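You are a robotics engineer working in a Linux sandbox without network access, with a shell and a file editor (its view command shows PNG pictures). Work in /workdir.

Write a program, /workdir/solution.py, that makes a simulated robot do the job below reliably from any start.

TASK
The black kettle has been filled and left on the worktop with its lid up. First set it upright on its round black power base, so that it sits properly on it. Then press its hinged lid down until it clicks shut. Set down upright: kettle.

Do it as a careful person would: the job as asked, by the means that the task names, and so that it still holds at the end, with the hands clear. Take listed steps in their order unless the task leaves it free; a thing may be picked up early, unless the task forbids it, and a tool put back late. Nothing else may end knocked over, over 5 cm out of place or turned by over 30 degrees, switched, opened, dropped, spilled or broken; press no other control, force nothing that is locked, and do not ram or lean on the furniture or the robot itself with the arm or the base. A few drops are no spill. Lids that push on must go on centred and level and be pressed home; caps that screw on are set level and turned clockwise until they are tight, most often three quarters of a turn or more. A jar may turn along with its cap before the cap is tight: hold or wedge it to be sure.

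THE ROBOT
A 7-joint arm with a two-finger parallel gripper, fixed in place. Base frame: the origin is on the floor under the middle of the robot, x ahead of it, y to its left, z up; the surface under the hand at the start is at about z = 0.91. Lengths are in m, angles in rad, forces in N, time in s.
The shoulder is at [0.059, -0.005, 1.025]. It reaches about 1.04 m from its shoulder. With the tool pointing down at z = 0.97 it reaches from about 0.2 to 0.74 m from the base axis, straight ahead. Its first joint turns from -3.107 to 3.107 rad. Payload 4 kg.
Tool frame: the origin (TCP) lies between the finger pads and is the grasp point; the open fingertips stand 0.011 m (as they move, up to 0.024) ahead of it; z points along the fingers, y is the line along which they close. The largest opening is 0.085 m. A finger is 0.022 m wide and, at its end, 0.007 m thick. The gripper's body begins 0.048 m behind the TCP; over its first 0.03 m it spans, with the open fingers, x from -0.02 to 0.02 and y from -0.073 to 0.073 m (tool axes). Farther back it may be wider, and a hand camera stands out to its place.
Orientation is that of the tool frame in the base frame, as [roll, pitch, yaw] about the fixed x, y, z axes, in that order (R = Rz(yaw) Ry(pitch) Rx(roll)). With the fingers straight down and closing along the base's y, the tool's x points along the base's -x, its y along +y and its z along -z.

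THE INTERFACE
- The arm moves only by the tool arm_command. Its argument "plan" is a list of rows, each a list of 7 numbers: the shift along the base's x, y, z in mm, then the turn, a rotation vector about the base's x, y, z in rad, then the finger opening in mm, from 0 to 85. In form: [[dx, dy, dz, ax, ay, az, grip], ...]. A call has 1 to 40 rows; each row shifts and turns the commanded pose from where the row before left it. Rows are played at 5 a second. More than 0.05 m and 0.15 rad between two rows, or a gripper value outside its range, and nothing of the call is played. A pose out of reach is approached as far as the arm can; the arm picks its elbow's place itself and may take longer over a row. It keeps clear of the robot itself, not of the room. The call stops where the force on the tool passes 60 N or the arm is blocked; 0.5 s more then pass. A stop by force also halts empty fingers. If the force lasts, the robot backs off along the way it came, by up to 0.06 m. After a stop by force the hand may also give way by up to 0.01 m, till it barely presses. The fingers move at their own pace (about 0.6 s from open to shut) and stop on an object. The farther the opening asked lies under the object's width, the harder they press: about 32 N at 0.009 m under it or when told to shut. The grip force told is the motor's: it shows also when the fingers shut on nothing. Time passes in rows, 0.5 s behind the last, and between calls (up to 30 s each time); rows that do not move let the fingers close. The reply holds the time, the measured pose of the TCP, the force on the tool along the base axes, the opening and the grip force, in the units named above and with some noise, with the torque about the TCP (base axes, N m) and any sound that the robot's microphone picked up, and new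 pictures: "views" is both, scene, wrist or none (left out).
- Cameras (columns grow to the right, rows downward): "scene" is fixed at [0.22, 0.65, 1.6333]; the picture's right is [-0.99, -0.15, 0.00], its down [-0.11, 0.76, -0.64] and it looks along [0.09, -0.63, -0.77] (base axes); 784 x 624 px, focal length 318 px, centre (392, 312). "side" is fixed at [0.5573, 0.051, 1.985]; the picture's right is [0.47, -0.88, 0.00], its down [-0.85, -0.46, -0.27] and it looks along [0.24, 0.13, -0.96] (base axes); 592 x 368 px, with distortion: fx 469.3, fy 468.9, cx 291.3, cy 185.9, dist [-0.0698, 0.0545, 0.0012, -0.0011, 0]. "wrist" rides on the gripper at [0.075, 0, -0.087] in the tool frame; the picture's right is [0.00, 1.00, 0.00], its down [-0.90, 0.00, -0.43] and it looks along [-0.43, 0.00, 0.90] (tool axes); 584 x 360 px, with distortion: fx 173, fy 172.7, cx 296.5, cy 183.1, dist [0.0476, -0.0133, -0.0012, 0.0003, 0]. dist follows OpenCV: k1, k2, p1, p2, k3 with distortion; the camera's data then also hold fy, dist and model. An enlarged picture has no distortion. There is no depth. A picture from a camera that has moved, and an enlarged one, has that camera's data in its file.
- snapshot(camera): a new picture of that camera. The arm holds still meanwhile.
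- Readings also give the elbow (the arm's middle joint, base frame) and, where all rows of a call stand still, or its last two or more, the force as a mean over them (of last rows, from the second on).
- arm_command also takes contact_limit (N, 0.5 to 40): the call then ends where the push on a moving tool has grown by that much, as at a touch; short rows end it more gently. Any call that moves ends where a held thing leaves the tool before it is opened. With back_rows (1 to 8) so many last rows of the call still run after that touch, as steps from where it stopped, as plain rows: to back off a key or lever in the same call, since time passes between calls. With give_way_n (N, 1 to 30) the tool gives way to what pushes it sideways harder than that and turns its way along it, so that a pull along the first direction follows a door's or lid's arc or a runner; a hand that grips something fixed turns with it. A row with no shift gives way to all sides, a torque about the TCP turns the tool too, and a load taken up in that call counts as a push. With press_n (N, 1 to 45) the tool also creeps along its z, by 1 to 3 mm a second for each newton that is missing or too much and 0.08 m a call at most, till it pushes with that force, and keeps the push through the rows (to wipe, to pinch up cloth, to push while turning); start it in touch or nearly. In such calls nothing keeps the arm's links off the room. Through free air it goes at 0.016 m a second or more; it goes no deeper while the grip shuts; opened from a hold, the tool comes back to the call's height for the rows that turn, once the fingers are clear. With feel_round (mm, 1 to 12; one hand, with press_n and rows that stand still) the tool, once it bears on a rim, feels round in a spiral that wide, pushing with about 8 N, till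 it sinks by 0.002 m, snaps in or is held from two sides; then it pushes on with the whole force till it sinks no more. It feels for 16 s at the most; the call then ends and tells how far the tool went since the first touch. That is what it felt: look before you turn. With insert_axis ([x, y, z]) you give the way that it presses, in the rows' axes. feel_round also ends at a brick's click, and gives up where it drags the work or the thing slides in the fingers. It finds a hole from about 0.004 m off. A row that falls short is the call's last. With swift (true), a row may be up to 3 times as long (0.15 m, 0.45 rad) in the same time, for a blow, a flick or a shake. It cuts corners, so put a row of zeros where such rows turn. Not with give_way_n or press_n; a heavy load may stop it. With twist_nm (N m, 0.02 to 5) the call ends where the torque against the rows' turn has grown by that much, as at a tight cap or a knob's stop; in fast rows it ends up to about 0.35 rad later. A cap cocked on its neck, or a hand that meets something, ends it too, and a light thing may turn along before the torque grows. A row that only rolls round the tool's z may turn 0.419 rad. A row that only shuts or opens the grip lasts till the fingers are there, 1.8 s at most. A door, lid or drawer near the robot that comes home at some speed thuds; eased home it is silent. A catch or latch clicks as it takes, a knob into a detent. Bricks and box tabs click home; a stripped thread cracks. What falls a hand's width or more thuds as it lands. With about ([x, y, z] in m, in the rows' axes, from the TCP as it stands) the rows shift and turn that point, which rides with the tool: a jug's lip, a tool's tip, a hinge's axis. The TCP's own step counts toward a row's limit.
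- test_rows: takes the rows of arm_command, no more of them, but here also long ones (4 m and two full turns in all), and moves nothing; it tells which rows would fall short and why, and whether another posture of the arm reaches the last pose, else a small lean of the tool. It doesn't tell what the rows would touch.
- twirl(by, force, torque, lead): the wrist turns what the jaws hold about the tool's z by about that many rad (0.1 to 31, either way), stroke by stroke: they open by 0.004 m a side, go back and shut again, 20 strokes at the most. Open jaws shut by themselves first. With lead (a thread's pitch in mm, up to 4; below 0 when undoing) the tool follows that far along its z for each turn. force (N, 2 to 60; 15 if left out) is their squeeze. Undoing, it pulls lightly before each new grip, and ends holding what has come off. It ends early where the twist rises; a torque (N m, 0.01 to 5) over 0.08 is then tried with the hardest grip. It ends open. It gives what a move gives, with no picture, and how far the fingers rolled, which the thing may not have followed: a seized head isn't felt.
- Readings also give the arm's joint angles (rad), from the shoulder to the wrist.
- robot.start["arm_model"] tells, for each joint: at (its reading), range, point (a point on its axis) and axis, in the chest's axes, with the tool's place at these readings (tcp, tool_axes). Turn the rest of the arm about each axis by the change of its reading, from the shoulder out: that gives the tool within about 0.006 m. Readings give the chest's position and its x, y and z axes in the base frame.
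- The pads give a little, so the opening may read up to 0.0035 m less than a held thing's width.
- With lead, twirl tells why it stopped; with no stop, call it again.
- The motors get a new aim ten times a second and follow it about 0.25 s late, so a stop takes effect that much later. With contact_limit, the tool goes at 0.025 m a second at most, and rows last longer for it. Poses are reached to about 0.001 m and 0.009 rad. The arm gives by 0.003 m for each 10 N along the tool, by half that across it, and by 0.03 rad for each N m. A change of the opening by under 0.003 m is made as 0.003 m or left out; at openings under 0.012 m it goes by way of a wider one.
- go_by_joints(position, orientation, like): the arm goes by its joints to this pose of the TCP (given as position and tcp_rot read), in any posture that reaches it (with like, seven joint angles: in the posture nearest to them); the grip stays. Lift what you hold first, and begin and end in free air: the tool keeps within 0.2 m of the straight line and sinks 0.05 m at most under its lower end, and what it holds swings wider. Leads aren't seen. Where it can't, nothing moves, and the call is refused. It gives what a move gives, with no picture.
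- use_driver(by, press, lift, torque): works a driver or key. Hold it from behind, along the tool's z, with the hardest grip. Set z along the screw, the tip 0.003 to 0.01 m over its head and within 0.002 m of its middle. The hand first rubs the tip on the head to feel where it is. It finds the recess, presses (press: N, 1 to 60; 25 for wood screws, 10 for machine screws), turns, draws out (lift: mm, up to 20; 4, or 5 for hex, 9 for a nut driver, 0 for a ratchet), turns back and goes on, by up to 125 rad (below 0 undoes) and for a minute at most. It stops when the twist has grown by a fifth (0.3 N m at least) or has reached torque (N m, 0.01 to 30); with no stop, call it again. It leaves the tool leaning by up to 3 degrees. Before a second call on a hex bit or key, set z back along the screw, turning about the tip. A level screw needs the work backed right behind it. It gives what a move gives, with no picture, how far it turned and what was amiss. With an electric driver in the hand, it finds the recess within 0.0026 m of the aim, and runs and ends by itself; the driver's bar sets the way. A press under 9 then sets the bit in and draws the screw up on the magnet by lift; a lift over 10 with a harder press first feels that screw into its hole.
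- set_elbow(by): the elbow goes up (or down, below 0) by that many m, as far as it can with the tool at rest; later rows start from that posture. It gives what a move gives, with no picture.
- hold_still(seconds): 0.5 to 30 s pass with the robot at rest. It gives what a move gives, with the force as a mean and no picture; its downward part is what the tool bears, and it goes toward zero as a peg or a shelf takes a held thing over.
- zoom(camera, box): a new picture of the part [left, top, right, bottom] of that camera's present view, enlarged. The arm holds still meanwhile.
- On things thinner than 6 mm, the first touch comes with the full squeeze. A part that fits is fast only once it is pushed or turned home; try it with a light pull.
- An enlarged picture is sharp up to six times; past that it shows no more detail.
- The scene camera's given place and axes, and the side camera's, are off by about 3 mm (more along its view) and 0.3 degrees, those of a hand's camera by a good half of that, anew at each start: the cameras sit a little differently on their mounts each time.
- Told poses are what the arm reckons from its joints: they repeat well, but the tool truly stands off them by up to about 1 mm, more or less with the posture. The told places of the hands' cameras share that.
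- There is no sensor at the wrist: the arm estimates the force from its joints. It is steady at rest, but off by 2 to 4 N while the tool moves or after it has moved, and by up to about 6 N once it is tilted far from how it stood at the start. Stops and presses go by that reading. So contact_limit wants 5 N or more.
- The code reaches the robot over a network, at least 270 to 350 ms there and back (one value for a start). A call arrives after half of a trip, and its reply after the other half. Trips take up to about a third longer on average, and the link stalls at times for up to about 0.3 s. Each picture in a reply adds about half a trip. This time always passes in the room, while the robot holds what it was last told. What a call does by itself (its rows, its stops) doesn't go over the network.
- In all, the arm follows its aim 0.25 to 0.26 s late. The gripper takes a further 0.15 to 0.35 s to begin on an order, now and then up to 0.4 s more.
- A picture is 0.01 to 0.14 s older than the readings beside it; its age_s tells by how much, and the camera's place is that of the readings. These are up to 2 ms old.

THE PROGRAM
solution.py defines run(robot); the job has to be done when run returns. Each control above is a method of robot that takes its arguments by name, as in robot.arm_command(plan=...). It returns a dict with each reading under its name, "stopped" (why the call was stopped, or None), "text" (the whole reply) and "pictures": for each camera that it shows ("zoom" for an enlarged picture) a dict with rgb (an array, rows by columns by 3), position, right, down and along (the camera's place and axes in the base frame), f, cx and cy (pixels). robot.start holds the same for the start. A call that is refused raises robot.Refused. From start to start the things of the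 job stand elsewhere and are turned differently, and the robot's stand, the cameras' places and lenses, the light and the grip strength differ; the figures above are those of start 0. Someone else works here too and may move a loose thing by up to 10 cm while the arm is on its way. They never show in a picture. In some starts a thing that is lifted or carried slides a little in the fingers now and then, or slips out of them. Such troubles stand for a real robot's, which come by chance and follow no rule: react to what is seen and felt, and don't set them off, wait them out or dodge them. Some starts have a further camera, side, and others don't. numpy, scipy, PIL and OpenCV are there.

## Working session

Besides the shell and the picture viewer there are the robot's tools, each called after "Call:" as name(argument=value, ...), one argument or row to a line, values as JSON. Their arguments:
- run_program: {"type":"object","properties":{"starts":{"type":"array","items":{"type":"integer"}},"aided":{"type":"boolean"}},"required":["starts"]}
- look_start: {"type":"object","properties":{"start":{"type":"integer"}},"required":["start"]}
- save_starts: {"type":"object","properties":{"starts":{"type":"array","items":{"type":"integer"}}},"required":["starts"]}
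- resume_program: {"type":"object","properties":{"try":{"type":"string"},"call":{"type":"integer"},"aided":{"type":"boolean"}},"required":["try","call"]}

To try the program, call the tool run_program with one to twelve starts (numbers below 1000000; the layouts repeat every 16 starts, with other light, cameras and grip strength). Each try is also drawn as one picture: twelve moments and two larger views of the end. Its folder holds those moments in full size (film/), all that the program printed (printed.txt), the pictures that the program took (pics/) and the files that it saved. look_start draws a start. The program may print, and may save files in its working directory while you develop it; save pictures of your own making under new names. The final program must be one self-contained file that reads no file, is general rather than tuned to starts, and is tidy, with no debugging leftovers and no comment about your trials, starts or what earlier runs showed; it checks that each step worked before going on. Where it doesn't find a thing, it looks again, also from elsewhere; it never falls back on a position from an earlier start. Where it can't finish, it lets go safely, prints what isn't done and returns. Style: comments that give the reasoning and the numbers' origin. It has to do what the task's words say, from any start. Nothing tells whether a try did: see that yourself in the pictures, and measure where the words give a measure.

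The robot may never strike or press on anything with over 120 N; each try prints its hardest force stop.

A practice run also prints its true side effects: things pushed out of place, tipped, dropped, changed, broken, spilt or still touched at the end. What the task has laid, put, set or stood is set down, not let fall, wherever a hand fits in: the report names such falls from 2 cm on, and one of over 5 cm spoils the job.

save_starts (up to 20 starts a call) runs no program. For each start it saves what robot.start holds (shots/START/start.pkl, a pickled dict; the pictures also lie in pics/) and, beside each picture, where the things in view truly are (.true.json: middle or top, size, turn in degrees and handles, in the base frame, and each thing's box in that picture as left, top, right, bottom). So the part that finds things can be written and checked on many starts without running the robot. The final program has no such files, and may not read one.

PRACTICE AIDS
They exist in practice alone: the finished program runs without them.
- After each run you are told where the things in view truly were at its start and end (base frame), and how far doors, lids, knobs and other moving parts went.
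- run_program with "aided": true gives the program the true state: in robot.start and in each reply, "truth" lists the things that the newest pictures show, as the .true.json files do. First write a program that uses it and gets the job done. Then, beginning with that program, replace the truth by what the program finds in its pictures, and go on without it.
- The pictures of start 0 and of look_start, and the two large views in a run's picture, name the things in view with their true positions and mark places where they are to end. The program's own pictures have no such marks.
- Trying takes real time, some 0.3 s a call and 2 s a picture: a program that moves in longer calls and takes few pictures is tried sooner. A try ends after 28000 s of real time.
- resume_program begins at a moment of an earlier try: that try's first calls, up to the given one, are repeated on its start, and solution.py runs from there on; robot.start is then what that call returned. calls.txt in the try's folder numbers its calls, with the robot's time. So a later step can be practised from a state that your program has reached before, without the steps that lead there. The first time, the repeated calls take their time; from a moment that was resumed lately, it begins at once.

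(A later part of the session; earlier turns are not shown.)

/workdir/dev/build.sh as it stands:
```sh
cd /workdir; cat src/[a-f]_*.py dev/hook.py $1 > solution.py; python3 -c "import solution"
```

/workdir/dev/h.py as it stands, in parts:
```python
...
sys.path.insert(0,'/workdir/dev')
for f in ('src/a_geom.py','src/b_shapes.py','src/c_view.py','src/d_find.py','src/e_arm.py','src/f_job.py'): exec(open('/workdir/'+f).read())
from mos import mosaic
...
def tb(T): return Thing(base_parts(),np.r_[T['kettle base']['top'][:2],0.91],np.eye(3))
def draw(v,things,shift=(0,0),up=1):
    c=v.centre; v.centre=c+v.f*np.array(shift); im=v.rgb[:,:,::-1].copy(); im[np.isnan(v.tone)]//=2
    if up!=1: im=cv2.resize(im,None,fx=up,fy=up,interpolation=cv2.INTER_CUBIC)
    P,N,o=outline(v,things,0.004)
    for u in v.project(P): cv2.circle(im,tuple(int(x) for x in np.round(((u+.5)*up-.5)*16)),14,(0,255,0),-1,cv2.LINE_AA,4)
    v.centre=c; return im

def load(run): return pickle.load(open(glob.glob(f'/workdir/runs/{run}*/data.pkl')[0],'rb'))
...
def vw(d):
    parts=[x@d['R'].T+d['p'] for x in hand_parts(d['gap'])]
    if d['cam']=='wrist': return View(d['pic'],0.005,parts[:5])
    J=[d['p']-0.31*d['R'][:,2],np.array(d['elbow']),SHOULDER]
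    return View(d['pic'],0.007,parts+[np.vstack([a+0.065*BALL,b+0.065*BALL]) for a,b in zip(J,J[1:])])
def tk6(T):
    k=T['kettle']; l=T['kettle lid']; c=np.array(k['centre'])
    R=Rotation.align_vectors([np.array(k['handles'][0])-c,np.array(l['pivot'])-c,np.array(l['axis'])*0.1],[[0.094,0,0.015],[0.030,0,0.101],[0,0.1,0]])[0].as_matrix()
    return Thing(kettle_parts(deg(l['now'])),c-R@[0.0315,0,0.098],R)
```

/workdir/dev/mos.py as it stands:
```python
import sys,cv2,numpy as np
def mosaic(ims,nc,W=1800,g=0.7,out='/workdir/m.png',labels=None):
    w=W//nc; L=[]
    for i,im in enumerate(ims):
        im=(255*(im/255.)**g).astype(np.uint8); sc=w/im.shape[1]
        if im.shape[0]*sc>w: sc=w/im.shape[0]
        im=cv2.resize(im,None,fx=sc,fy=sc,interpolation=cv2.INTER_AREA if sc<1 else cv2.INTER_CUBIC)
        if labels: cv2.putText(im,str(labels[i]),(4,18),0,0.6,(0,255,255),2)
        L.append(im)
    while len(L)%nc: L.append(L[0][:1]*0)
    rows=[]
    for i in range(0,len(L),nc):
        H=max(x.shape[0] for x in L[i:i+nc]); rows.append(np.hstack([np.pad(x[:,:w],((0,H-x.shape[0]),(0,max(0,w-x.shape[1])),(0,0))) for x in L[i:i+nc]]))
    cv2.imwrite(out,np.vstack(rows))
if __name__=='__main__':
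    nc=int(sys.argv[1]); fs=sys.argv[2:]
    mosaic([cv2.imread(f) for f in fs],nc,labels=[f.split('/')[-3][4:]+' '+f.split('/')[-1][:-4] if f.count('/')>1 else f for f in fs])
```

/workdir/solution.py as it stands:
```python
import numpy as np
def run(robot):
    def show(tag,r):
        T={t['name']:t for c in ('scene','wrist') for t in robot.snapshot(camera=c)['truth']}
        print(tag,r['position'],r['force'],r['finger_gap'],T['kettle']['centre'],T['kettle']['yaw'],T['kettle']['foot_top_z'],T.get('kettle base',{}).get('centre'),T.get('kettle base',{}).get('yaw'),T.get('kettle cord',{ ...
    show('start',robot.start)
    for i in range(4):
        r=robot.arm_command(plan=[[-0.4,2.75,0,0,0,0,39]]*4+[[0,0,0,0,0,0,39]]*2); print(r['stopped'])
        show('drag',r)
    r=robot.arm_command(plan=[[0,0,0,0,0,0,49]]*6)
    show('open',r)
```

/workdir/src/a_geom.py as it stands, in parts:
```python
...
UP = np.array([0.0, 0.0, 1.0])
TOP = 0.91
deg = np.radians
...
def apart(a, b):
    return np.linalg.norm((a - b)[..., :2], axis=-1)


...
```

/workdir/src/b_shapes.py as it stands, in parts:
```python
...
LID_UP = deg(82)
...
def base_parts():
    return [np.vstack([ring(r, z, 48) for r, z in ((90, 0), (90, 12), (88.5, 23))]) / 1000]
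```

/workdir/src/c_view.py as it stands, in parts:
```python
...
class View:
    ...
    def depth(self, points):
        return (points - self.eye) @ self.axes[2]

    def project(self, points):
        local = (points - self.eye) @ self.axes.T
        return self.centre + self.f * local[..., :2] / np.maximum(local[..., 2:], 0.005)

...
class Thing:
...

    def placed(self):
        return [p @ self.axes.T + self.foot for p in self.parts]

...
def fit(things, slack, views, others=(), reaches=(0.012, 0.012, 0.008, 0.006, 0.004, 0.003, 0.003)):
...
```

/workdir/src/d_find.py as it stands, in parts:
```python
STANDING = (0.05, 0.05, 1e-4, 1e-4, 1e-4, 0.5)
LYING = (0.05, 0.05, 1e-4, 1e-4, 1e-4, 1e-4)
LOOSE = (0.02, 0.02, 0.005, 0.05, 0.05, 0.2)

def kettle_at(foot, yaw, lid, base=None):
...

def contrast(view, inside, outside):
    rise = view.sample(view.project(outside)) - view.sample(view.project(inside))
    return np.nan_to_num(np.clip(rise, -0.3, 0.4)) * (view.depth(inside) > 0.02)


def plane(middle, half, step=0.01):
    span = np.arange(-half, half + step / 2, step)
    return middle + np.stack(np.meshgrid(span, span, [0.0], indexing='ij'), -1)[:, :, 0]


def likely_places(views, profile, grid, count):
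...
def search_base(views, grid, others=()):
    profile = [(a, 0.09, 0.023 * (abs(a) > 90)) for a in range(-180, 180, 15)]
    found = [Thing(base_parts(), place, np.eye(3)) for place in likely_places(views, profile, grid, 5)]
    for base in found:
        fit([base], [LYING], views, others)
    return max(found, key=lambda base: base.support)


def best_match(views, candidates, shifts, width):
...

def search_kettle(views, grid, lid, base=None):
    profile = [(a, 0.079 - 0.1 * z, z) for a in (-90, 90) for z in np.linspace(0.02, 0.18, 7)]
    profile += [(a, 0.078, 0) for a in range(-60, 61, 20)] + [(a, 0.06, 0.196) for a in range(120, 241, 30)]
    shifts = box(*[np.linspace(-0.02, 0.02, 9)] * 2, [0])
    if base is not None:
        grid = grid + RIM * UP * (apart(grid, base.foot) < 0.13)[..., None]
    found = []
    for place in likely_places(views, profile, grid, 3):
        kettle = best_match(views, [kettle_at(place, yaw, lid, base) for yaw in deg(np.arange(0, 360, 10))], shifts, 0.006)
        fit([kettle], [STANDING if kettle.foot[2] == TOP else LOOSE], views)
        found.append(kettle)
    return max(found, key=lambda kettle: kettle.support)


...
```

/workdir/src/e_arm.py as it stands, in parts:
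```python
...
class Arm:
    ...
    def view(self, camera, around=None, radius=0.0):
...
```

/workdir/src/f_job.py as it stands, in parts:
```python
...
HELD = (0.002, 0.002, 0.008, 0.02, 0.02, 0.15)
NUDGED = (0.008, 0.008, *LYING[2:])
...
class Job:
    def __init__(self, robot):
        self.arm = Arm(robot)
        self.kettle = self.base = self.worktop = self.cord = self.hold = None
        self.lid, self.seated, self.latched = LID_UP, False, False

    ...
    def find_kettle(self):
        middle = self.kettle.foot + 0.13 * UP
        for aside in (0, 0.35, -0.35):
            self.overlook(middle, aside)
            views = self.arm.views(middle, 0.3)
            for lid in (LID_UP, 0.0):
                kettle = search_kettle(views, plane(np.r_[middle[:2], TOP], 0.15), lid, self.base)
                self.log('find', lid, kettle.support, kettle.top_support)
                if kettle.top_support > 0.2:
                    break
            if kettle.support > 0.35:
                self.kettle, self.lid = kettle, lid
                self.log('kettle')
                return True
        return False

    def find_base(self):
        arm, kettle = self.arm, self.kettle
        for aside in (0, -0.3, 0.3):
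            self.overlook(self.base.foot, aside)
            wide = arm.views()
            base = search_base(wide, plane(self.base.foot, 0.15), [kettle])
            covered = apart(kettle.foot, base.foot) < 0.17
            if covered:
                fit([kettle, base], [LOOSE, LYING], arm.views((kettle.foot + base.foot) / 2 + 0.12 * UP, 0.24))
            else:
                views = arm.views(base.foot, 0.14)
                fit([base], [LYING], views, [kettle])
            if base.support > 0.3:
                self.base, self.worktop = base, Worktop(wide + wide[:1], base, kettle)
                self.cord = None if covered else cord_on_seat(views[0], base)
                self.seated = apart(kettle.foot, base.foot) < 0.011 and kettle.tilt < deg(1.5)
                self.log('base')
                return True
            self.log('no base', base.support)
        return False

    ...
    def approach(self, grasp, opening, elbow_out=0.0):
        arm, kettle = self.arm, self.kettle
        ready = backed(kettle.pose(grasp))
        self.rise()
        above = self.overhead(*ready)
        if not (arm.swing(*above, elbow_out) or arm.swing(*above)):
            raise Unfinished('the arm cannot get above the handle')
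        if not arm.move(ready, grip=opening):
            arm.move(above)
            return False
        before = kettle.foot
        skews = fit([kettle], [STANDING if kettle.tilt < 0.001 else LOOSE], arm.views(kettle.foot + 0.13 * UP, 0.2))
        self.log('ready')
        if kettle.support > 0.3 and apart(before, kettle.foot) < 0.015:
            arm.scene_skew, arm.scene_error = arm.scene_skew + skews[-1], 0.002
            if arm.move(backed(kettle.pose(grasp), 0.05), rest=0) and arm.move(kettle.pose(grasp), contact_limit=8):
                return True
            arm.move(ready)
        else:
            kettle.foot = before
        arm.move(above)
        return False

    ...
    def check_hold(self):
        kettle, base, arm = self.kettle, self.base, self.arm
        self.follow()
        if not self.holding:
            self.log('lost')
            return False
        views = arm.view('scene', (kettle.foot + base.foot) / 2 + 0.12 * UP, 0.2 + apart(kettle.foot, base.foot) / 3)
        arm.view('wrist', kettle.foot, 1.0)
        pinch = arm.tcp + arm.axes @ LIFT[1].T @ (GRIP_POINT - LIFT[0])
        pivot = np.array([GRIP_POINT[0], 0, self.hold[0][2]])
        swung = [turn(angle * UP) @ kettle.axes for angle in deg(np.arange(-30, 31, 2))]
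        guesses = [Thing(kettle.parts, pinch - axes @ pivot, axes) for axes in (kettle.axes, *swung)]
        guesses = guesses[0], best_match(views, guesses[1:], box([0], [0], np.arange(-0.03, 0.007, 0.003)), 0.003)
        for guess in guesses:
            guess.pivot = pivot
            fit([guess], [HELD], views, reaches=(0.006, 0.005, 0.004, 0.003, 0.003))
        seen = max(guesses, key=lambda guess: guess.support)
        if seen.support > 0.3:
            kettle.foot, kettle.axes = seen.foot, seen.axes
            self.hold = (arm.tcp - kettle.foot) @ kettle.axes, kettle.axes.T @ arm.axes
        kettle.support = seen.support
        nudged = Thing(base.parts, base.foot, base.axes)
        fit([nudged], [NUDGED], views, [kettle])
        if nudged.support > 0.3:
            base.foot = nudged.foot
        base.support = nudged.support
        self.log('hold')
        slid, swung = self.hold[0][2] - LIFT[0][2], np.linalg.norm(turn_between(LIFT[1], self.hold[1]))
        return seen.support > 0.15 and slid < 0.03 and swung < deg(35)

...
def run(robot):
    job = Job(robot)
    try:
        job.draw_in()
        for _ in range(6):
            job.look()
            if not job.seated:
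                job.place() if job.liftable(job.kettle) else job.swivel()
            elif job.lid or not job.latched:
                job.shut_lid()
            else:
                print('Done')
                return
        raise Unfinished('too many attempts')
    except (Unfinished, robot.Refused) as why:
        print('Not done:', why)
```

```bash
cd /workdir; cp -r src src_v2; python3 - <<'E'
import re
def sub(f,a,b):
    s=open(f).read(); assert a in s,(f,a); open(f,'w').write(s.replace(a,b))
sub('src/c_view.py','''    def placed(self):''','''    def copy(self):
        return Thing(self.parts, self.foot, self.axes)

    def placed(self):''')
s=open('src/c_view.py').read()
s+='''

def best_fit(guesses, slack, views, others=(), **how):
    for guess in guesses:
        fit([guess], [slack], views, others, **how)
    return max(guesses, key=lambda guess: guess.support)
'''
open('src/c_view.py','w').write(s)
sub('src/d_find.py','''    found = [Thing(base_parts(), place, np.eye(3)) for place in likely_places(views, profile, grid, 5)]
    for base in found:
        fit([base], [LYING], views, others)
    return max(found, key=lambda base: base.support)
''','''    found = [Thing(base_parts(), place, np.eye(3)) for place in likely_places(views, profile, grid, 5)]
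    return best_fit(found, LYING, views, others)
''')
sub('src/d_find.py','''def search_kettle(views, grid, lid, base=None):''','''def search_kettle(views, grid, lid, base=None, last=None):''')
sub('src/d_find.py','''    found = []
    for place in likely_places(views, profile, grid, 3):
        kettle = best_match(views, [kettle_at(place, yaw, lid, base) for yaw in deg(np.arange(0, 360, 10))], shifts, 0.006)
        fit([kettle], [STANDING if kettle.foot[2] == TOP else LOOSE], views)
        found.append(kettle)
    return max(found, key=lambda kettle: kettle.support)
''','''    found = [best_match(views, [kettle_at(place, yaw, lid, base) for yaw in deg(np.arange(0, 360, 10))], shifts, 0.006)
             for place in likely_places(views, profile, grid, 3)]
    if last is not None:
        found.append(kettle_at(last.foot, last.yaw, lid, base))
    for kettle in found:
        refit(kettle, views, base)
    return max(found, key=lambda kettle: kettle.support)
''')
sub('src/d_find.py','''def contrast(view''','''def refit(kettle, views, base):
    if kettle.foot[2] < TOP + 0.001:
        return fit([kettle], [STANDING], views)
    return fit([kettle], [RAISED], views, [base], reaches=FINE)


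def contrast(view''')
sub('src/d_find.py','''LOOSE = (0.02, 0.02, 0.005, 0.05, 0.05, 0.2)''','''RAISED = (0.02, 0.02, 0.003, 0.04, 0.04, 0.2)
FINE = (0.008, 0.006, 0.005, 0.004, 0.003, 0.003)''')
f='src/f_job.py'
sub(f,'''0.15), lid, self.base)''','''0.15), lid, self.base, self.kettle)''')
sub(f,'''            if covered:
                fit([kettle, base], [LOOSE, LYING], arm.views((kettle.foot + base.foot) / 2 + 0.12 * UP, 0.24))
            else:
                views = arm.views(base.foot, 0.14)
                fit([base], [LYING], views, [kettle])
''','''            views = arm.views((kettle.foot + base.foot) / 2 + 0.12 * UP, 0.24) if covered else arm.views(base.foot, 0.14)
            base = best_fit([base, self.base.copy()], LYING, views, [kettle], reaches=FINE)
            covered = apart(kettle.foot, base.foot) < 0.17
            if covered:
                fit([kettle, base], [RAISED, LYING], views, reaches=FINE)
''')
sub(f,'''        skews = fit([kettle], [STANDING if kettle.tilt < 0.001 else LOOSE], arm.views(kettle.foot + 0.13 * UP, 0.2))''','''        skews = refit(kettle, arm.views(kettle.foot + 0.13 * UP, 0.2), self.base)''')
sub(f,'''        for guess in guesses:
            guess.pivot = pivot
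            fit([guess], [HELD], views, reaches=(0.006, 0.005, 0.004, 0.003, 0.003))
        seen = max(guesses, key=lambda guess: guess.support)
''','''        for guess in guesses:
            guess.pivot = pivot
        seen = best_fit(guesses, HELD, views, reaches=FINE[1:])
''')
sub(f,'''        arm.view('wrist', kettle.foot, 1.0)
''','')
sub(f,'''        nudged = Thing(base.parts, base.foot, base.axes)
        fit([nudged], [NUDGED], views, [kettle])
''','''        nudged = best_fit([base.copy()], NUDGED, views, [kettle])
''')
sub(f,'for _ in range(6):','for _ in range(12):')
E
cat > dev/s5.py <<'E'
from h import *
np.set_printoptions(precision=1)
def lean(R): return np.degrees(R[:2,2])
rng=np.random.default_rng(0)
for name in sys.argv[1:]:
    D=load(name)
    for i,d in enumerate(D):
        if d.get('tag')=='find':
            K=tk6(d['truth']);B=tb(d['truth'])
            if apart(K.foot,B.foot)>0.05: continue
            def VV(j):
                V=[vw(D[j-1]),vw(D[j])]; V[1].centre+=V[1].f*d['skew']; V[1].mount_error=0.002; return V
            last=K.copy(); last.foot=last.foot+np.r_[rng.normal(0,.004,2),0]; b0=B.copy(); b0.foot=b0.foot+np.r_[rng.normal(0,.002,2),0]
            lid=LID_UP if d['truth']['kettle lid']['now']>40 else 0
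            k=search_kettle(VV(i),plane(np.r_[last.foot[:2],TOP],0.15),lid,b0,last)
            out='eK%s s%.2f'%(((k.foot-K.foot)*1e3).round().astype(int),k.support)
            b=search_base(VV(i+2),plane(b0.foot,0.15),[k]); out+=' wide eB%s'%(((b.foot-B.foot)[:2]*1e3).round().astype(int))
            V=VV(i+4); b=best_fit([b,b0],LYING,V,[k],reaches=FINE); fit([k,b],[RAISED,LYING],V,reaches=FINE)
            out+=' | eK%s eB%s l%s s%.2f %.2f'%(((k.foot-K.foot)*1e3).round().astype(int),((b.foot-B.foot)[:2]*1e3).round().astype(int),lean(k.axes)-lean(K.axes),k.support,b.support)
            print(name,int(d['time']),((K.foot-B.foot)*1e3).round().astype(int),lean(K.axes),out)
E
cd dev; python3 s5.py 023_start7 023_start2 023_start13
```

```text
023_start7 147 [ 4 -2 16] [-0.1  0.1] eK[-3  4  0] s0.44 wide eB[ 8 -2] | eK[-9  2  1] eB[ 8 -2] l[ 1.1 -0. ] s0.46 0.44
023_start7 301 [ 1 -2 16] [-0.1  0.1] eK[-3  4  1] s0.45 wide eB[3 1] | eK[-9  2  0] eB[ 8 -2] l[ 1.4 -0.2] s0.45 0.43
023_start2 170 [ 1  6 16] [0. 0.] eK[-1  2  4] s0.52 wide eB[ 1 -1] | eK[1 1 2] eB[0 0] l[-0.4  0.6] s0.53 0.60
023_start2 212 [ 0  6 16] [ 0. -0.] eK[1 1 0] s0.53 wide eB[1 0] | eK[ 3  2 -1] eB[0 0] l[-0.6 -0.1] s0.57 0.58
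023_start13 118 [-4  5 16] [0.1 0. ] eK[ 5  1 -2] s0.57 wide eB[ 4 -1] | eK[ 5  2 -2] eB[4 1] l[-0.5 -0.3] s0.61 0.63
023_start13 158 [-4  5 16] [0.1 0. ] eK[ 5  0 -1] s0.51 wide eB[ 3 -2] | eK[ 5  0 -2] eB[4 0] l[-0.2  0.1] s0.57 0.64
```

```bash
cd /workdir/dev; cat > s6.py <<'E'
from h import *
D=load('023_start7'); i=[j for j,d in enumerate(D) if d.get('tag')=='base' and d['time']>150][0]; d=D[i]
K=tk6(d['truth']);B=tb(d['truth'])
V=[vw(D[i-1]),vw(D[i])]; V[1].centre+=V[1].f*d['skew']; V[1].mount_error=0.002
ims=[]
for dx in (0,0.003,0.008):
    b=B.copy(); b.foot[0]+=dx; sk=fit([b],[LYING],V,[K],reaches=FINE); print((b.foot-B.foot)*1e3,b.support,b.seen,sk*1e3)
    for v in V:
        b1=B.copy(); b1.foot[0]+=dx; fit([b1],[LYING],[v],[K],reaches=FINE); print('   single',(b1.foot-B.foot)*1e3,b1.support,b1.seen)
    for v,s in zip(V,sk):
        im=draw(v,[K,b],s,up=3); c=(v.project(B.foot)*3).astype(int); r=int(3*v.f*0.13/v.depth(B.foot))
        ims.append(im[max(0,c[1]-r):c[1]+r,c[0]-r:c[0]+r])
mosaic(ims,3,W=1800)
E
python3 s6.py
```

```text
[-0.929 -0.106  0.002] 0.5801028337984684 134 [[-3.066  1.075]
 [ 0.97  -1.05 ]]
   single [-1.46   1.922  0.   ] 0.5324763230680926 64
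   single [ 0.126 -2.431 -0.   ] 0.5584299180217738 70
[ 5.724 -2.032 -0.   ] 0.6236885828467046 133 [[-3.605 -8.038]
 [ 1.7    2.572]]
   single [10.949 -0.689  0.001] 0.6425557293107884 64
   single [ 0.138 -2.434 -0.   ] 0.5584361219940817 70
[ 5.734 -2.033 -0.   ] 0.6235724646845078 133 [[-3.605 -8.023]
 [ 1.702  2.576]]
   single [10.968 -0.689  0.001] 0.6424569822381516 64
   single [ 0.157 -2.439 -0.   ] 0.5584361391810465 70
```

View /workdir/m.png

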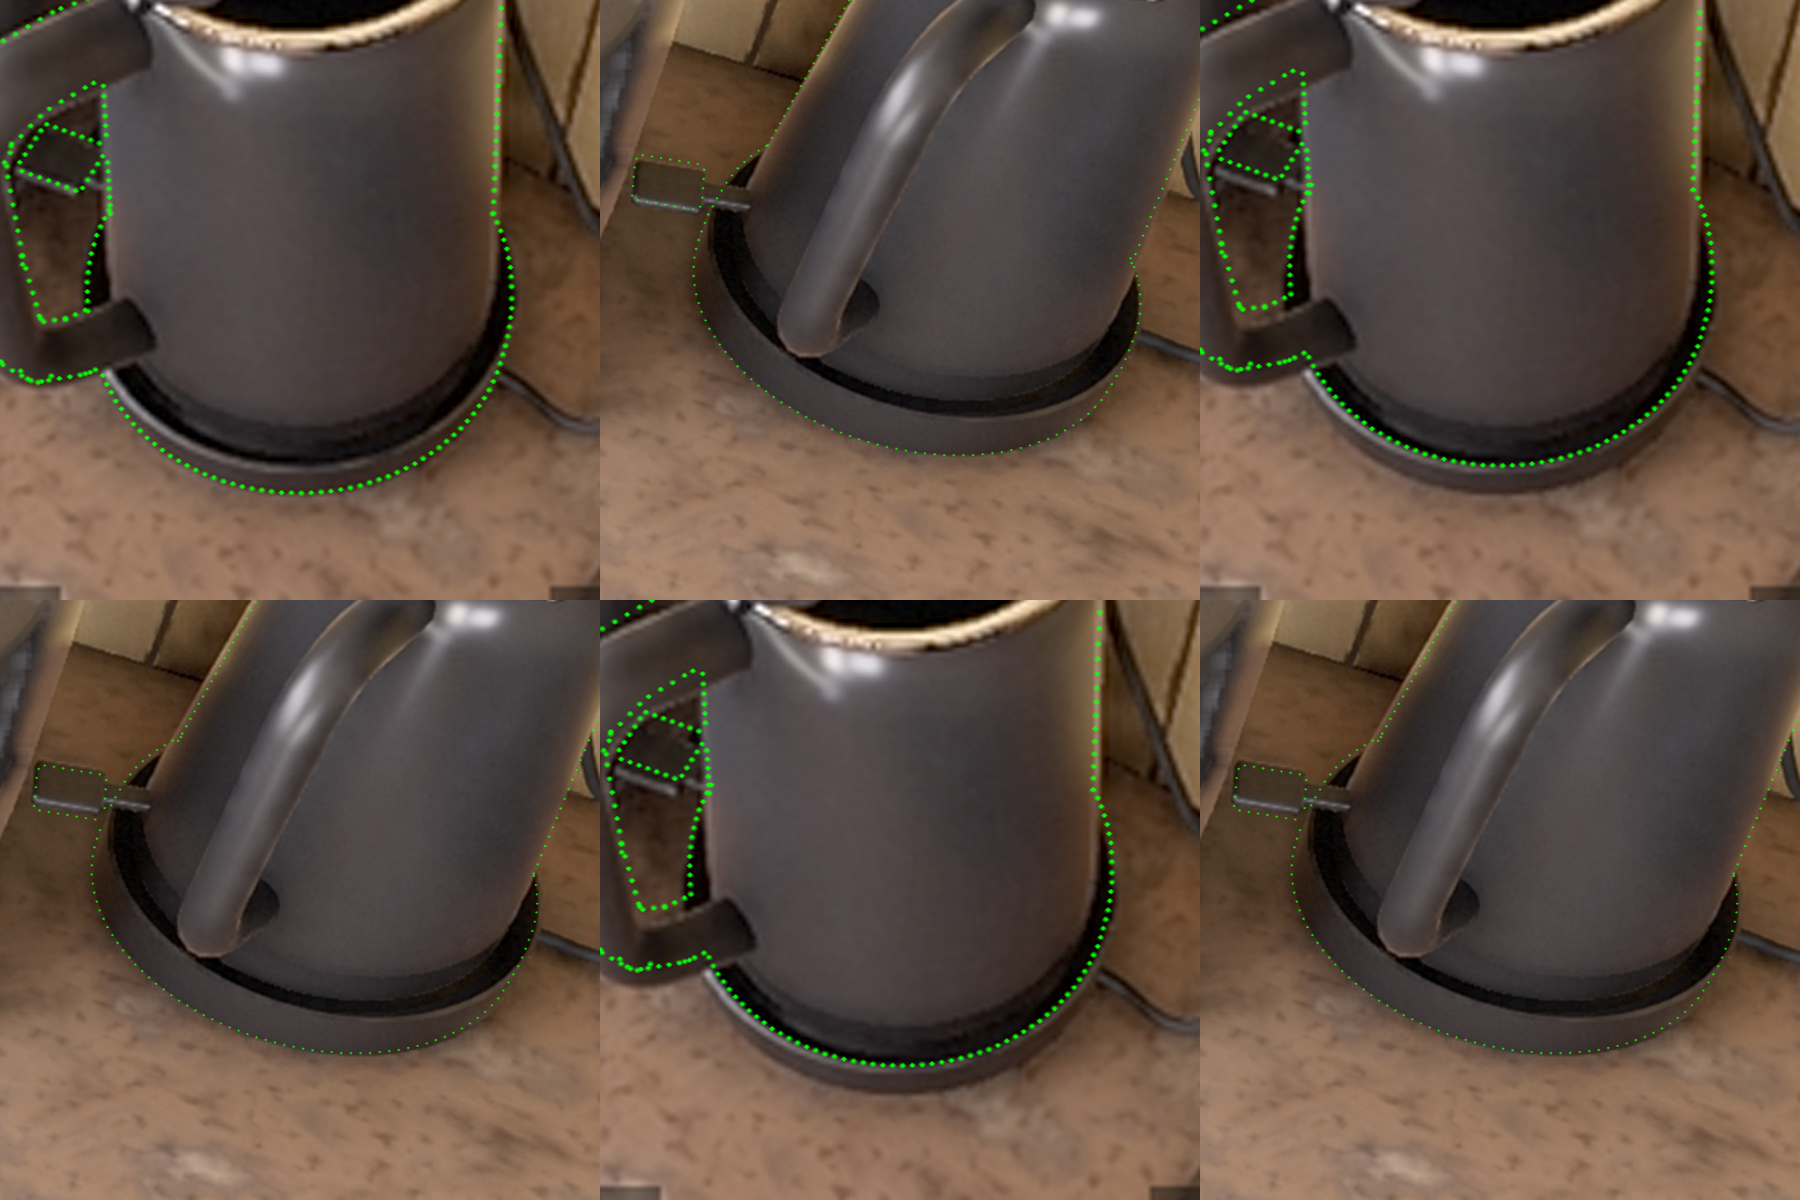

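```bash
cd /workdir; python3 - <<'E'
def sub(f,a,b):
    s=open(f).read(); assert a in s,(f,a); open(f,'w').write(s.replace(a,b))
f='src/f_job.py'
sub(f,'''            base = best_fit([base, self.base.copy()], LYING, views, [kettle], reaches=FINE)
            covered = apart(kettle.foot, base.foot) < 0.17
            if covered:
                fit([kettle, base], [RAISED, LYING], views, reaches=FINE)
''','''            if covered:
                pairs = [(kettle.copy(), guess) for guess in (base, self.base.copy())]
                for pair in pairs:
                    fit(pair, [RAISED, LYING], views, reaches=FINE)
                kettle, base = max(pairs, key=lambda pair: pair[0].support + pair[1].support)
            else:
                fit([base], [LYING], views, [kettle])
''')
sub(f,'''                self.base, self.worktop = base, Worktop''','''                self.kettle, self.base, self.worktop = kettle, base, Worktop''')
sub('dev/s5.py','''b=best_fit([b,b0],LYING,V,[k],reaches=FINE); fit([k,b],[RAISED,LYING],V,reaches=FINE)''','''pairs=[(k.copy(),g) for g in (b,b0)]; [fit(p,[RAISED,LYING],V,reaches=FINE) for p in pairs]; k,b=max(pairs,key=lambda p:p[0].support+p[1].support)''')
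E
cd dev; python3 s5.py 023_start7 023_start7 023_start7 023_start2 023_start13
```

```text
023_start7 147 [ 4 -2 16] [-0.1  0.1] eK[-3  4  0] s0.44 wide eB[ 8 -2] | eK[-2  3 -1] eB[-1  0] l[-0.1 -0.5] s0.45 0.56
023_start7 301 [ 1 -2 16] [-0.1  0.1] eK[-3  4  1] s0.45 wide eB[3 1] | eK[-1  3 -1] eB[-1 -1] l[-0.  -0.5] s0.47 0.58
023_start7 147 [ 4 -2 16] [-0.1  0.1] eK[-8 -4  0] s0.44 wide eB[ 7 -2] | eK[-6 -4  1] eB[-1  0] l[0.5 1.2] s0.44 0.60
023_start7 301 [ 1 -2 16] [-0.1  0.1] eK[-8 -1  1] s0.46 wide eB[3 0] | eK[-7 -1  1] eB[-1  0] l[0.6 0.5] s0.46 0.57
023_start7 147 [ 4 -2 16] [-0.1  0.1] eK[-11   1   4] s0.46 wide eB[ 8 -2] | eK[-8 -2  2] eB[-1  0] l[0.6 0.8] s0.44 0.58
023_start7 301 [ 1 -2 16] [-0.1  0.1] eK[-3  4  1] s0.44 wide eB[3 1] | eK[-1  3 -1] eB[-1 -1] l[-0.  -0.5] s0.47 0.58
023_start2 170 [ 1  6 16] [0. 0.] eK[-1  2  4] s0.51 wide eB[ 1 -1] | eK[1 1 2] eB[0 0] l[-0.4  0.6] s0.54 0.60
023_start2 212 [ 0  6 16] [ 0. -0.] eK[2 1 0] s0.53 wide eB[1 0] | eK[ 3  2 -1] eB[0 0] l[-0.6 -0.1] s0.57 0.58
023_start13 118 [-4  5 16] [0.1 0. ] eK[ 5  1 -2] s0.58 wide eB[ 4 -1] | eK[ 5  2 -2] eB[4 1] l[-0.5 -0.3] s0.61 0.63
023_start13 158 [-4  5 16] [0.1 0. ] eK[ 5 -1 -1] s0.51 wide eB[ 3 -2] | eK[ 5  0 -2] eB[4 0] l[-0.2  0.1] s0.57 0.64
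```

```bash
cd /workdir; python3 - <<'E'
def sub(f,a,b):
    s=open(f).read(); assert a in s,(f,a); open(f,'w').write(s.replace(a,b))
f='src/f_job.py'
sub(f,'''        arm, kettle = self.arm, self.kettle
        for aside in (0, -0.3, 0.3):
''','''        arm, kettle = self.arm, self.kettle
        for aside in (0.3, 0, -0.3) if apart(kettle.foot, self.base.foot) < 0.17 else (0, -0.3, 0.3):
''')
sub(f,'''fit(pair, [RAISED, LYING], views, reaches=FINE)''','''fit(pair, [RAISED, LYING], views + self.kettle_views, reaches=FINE)''')
sub(f,'''                self.kettle, self.lid = kettle, lid
''','''                self.kettle, self.lid, self.kettle_views = kettle, lid, views
''')
sub(f,'''self.cord = self.hold = None''','''self.cord = self.hold = self.kettle_views = None''')
E
sh dev/build.sh
```

```text
(no output)
```

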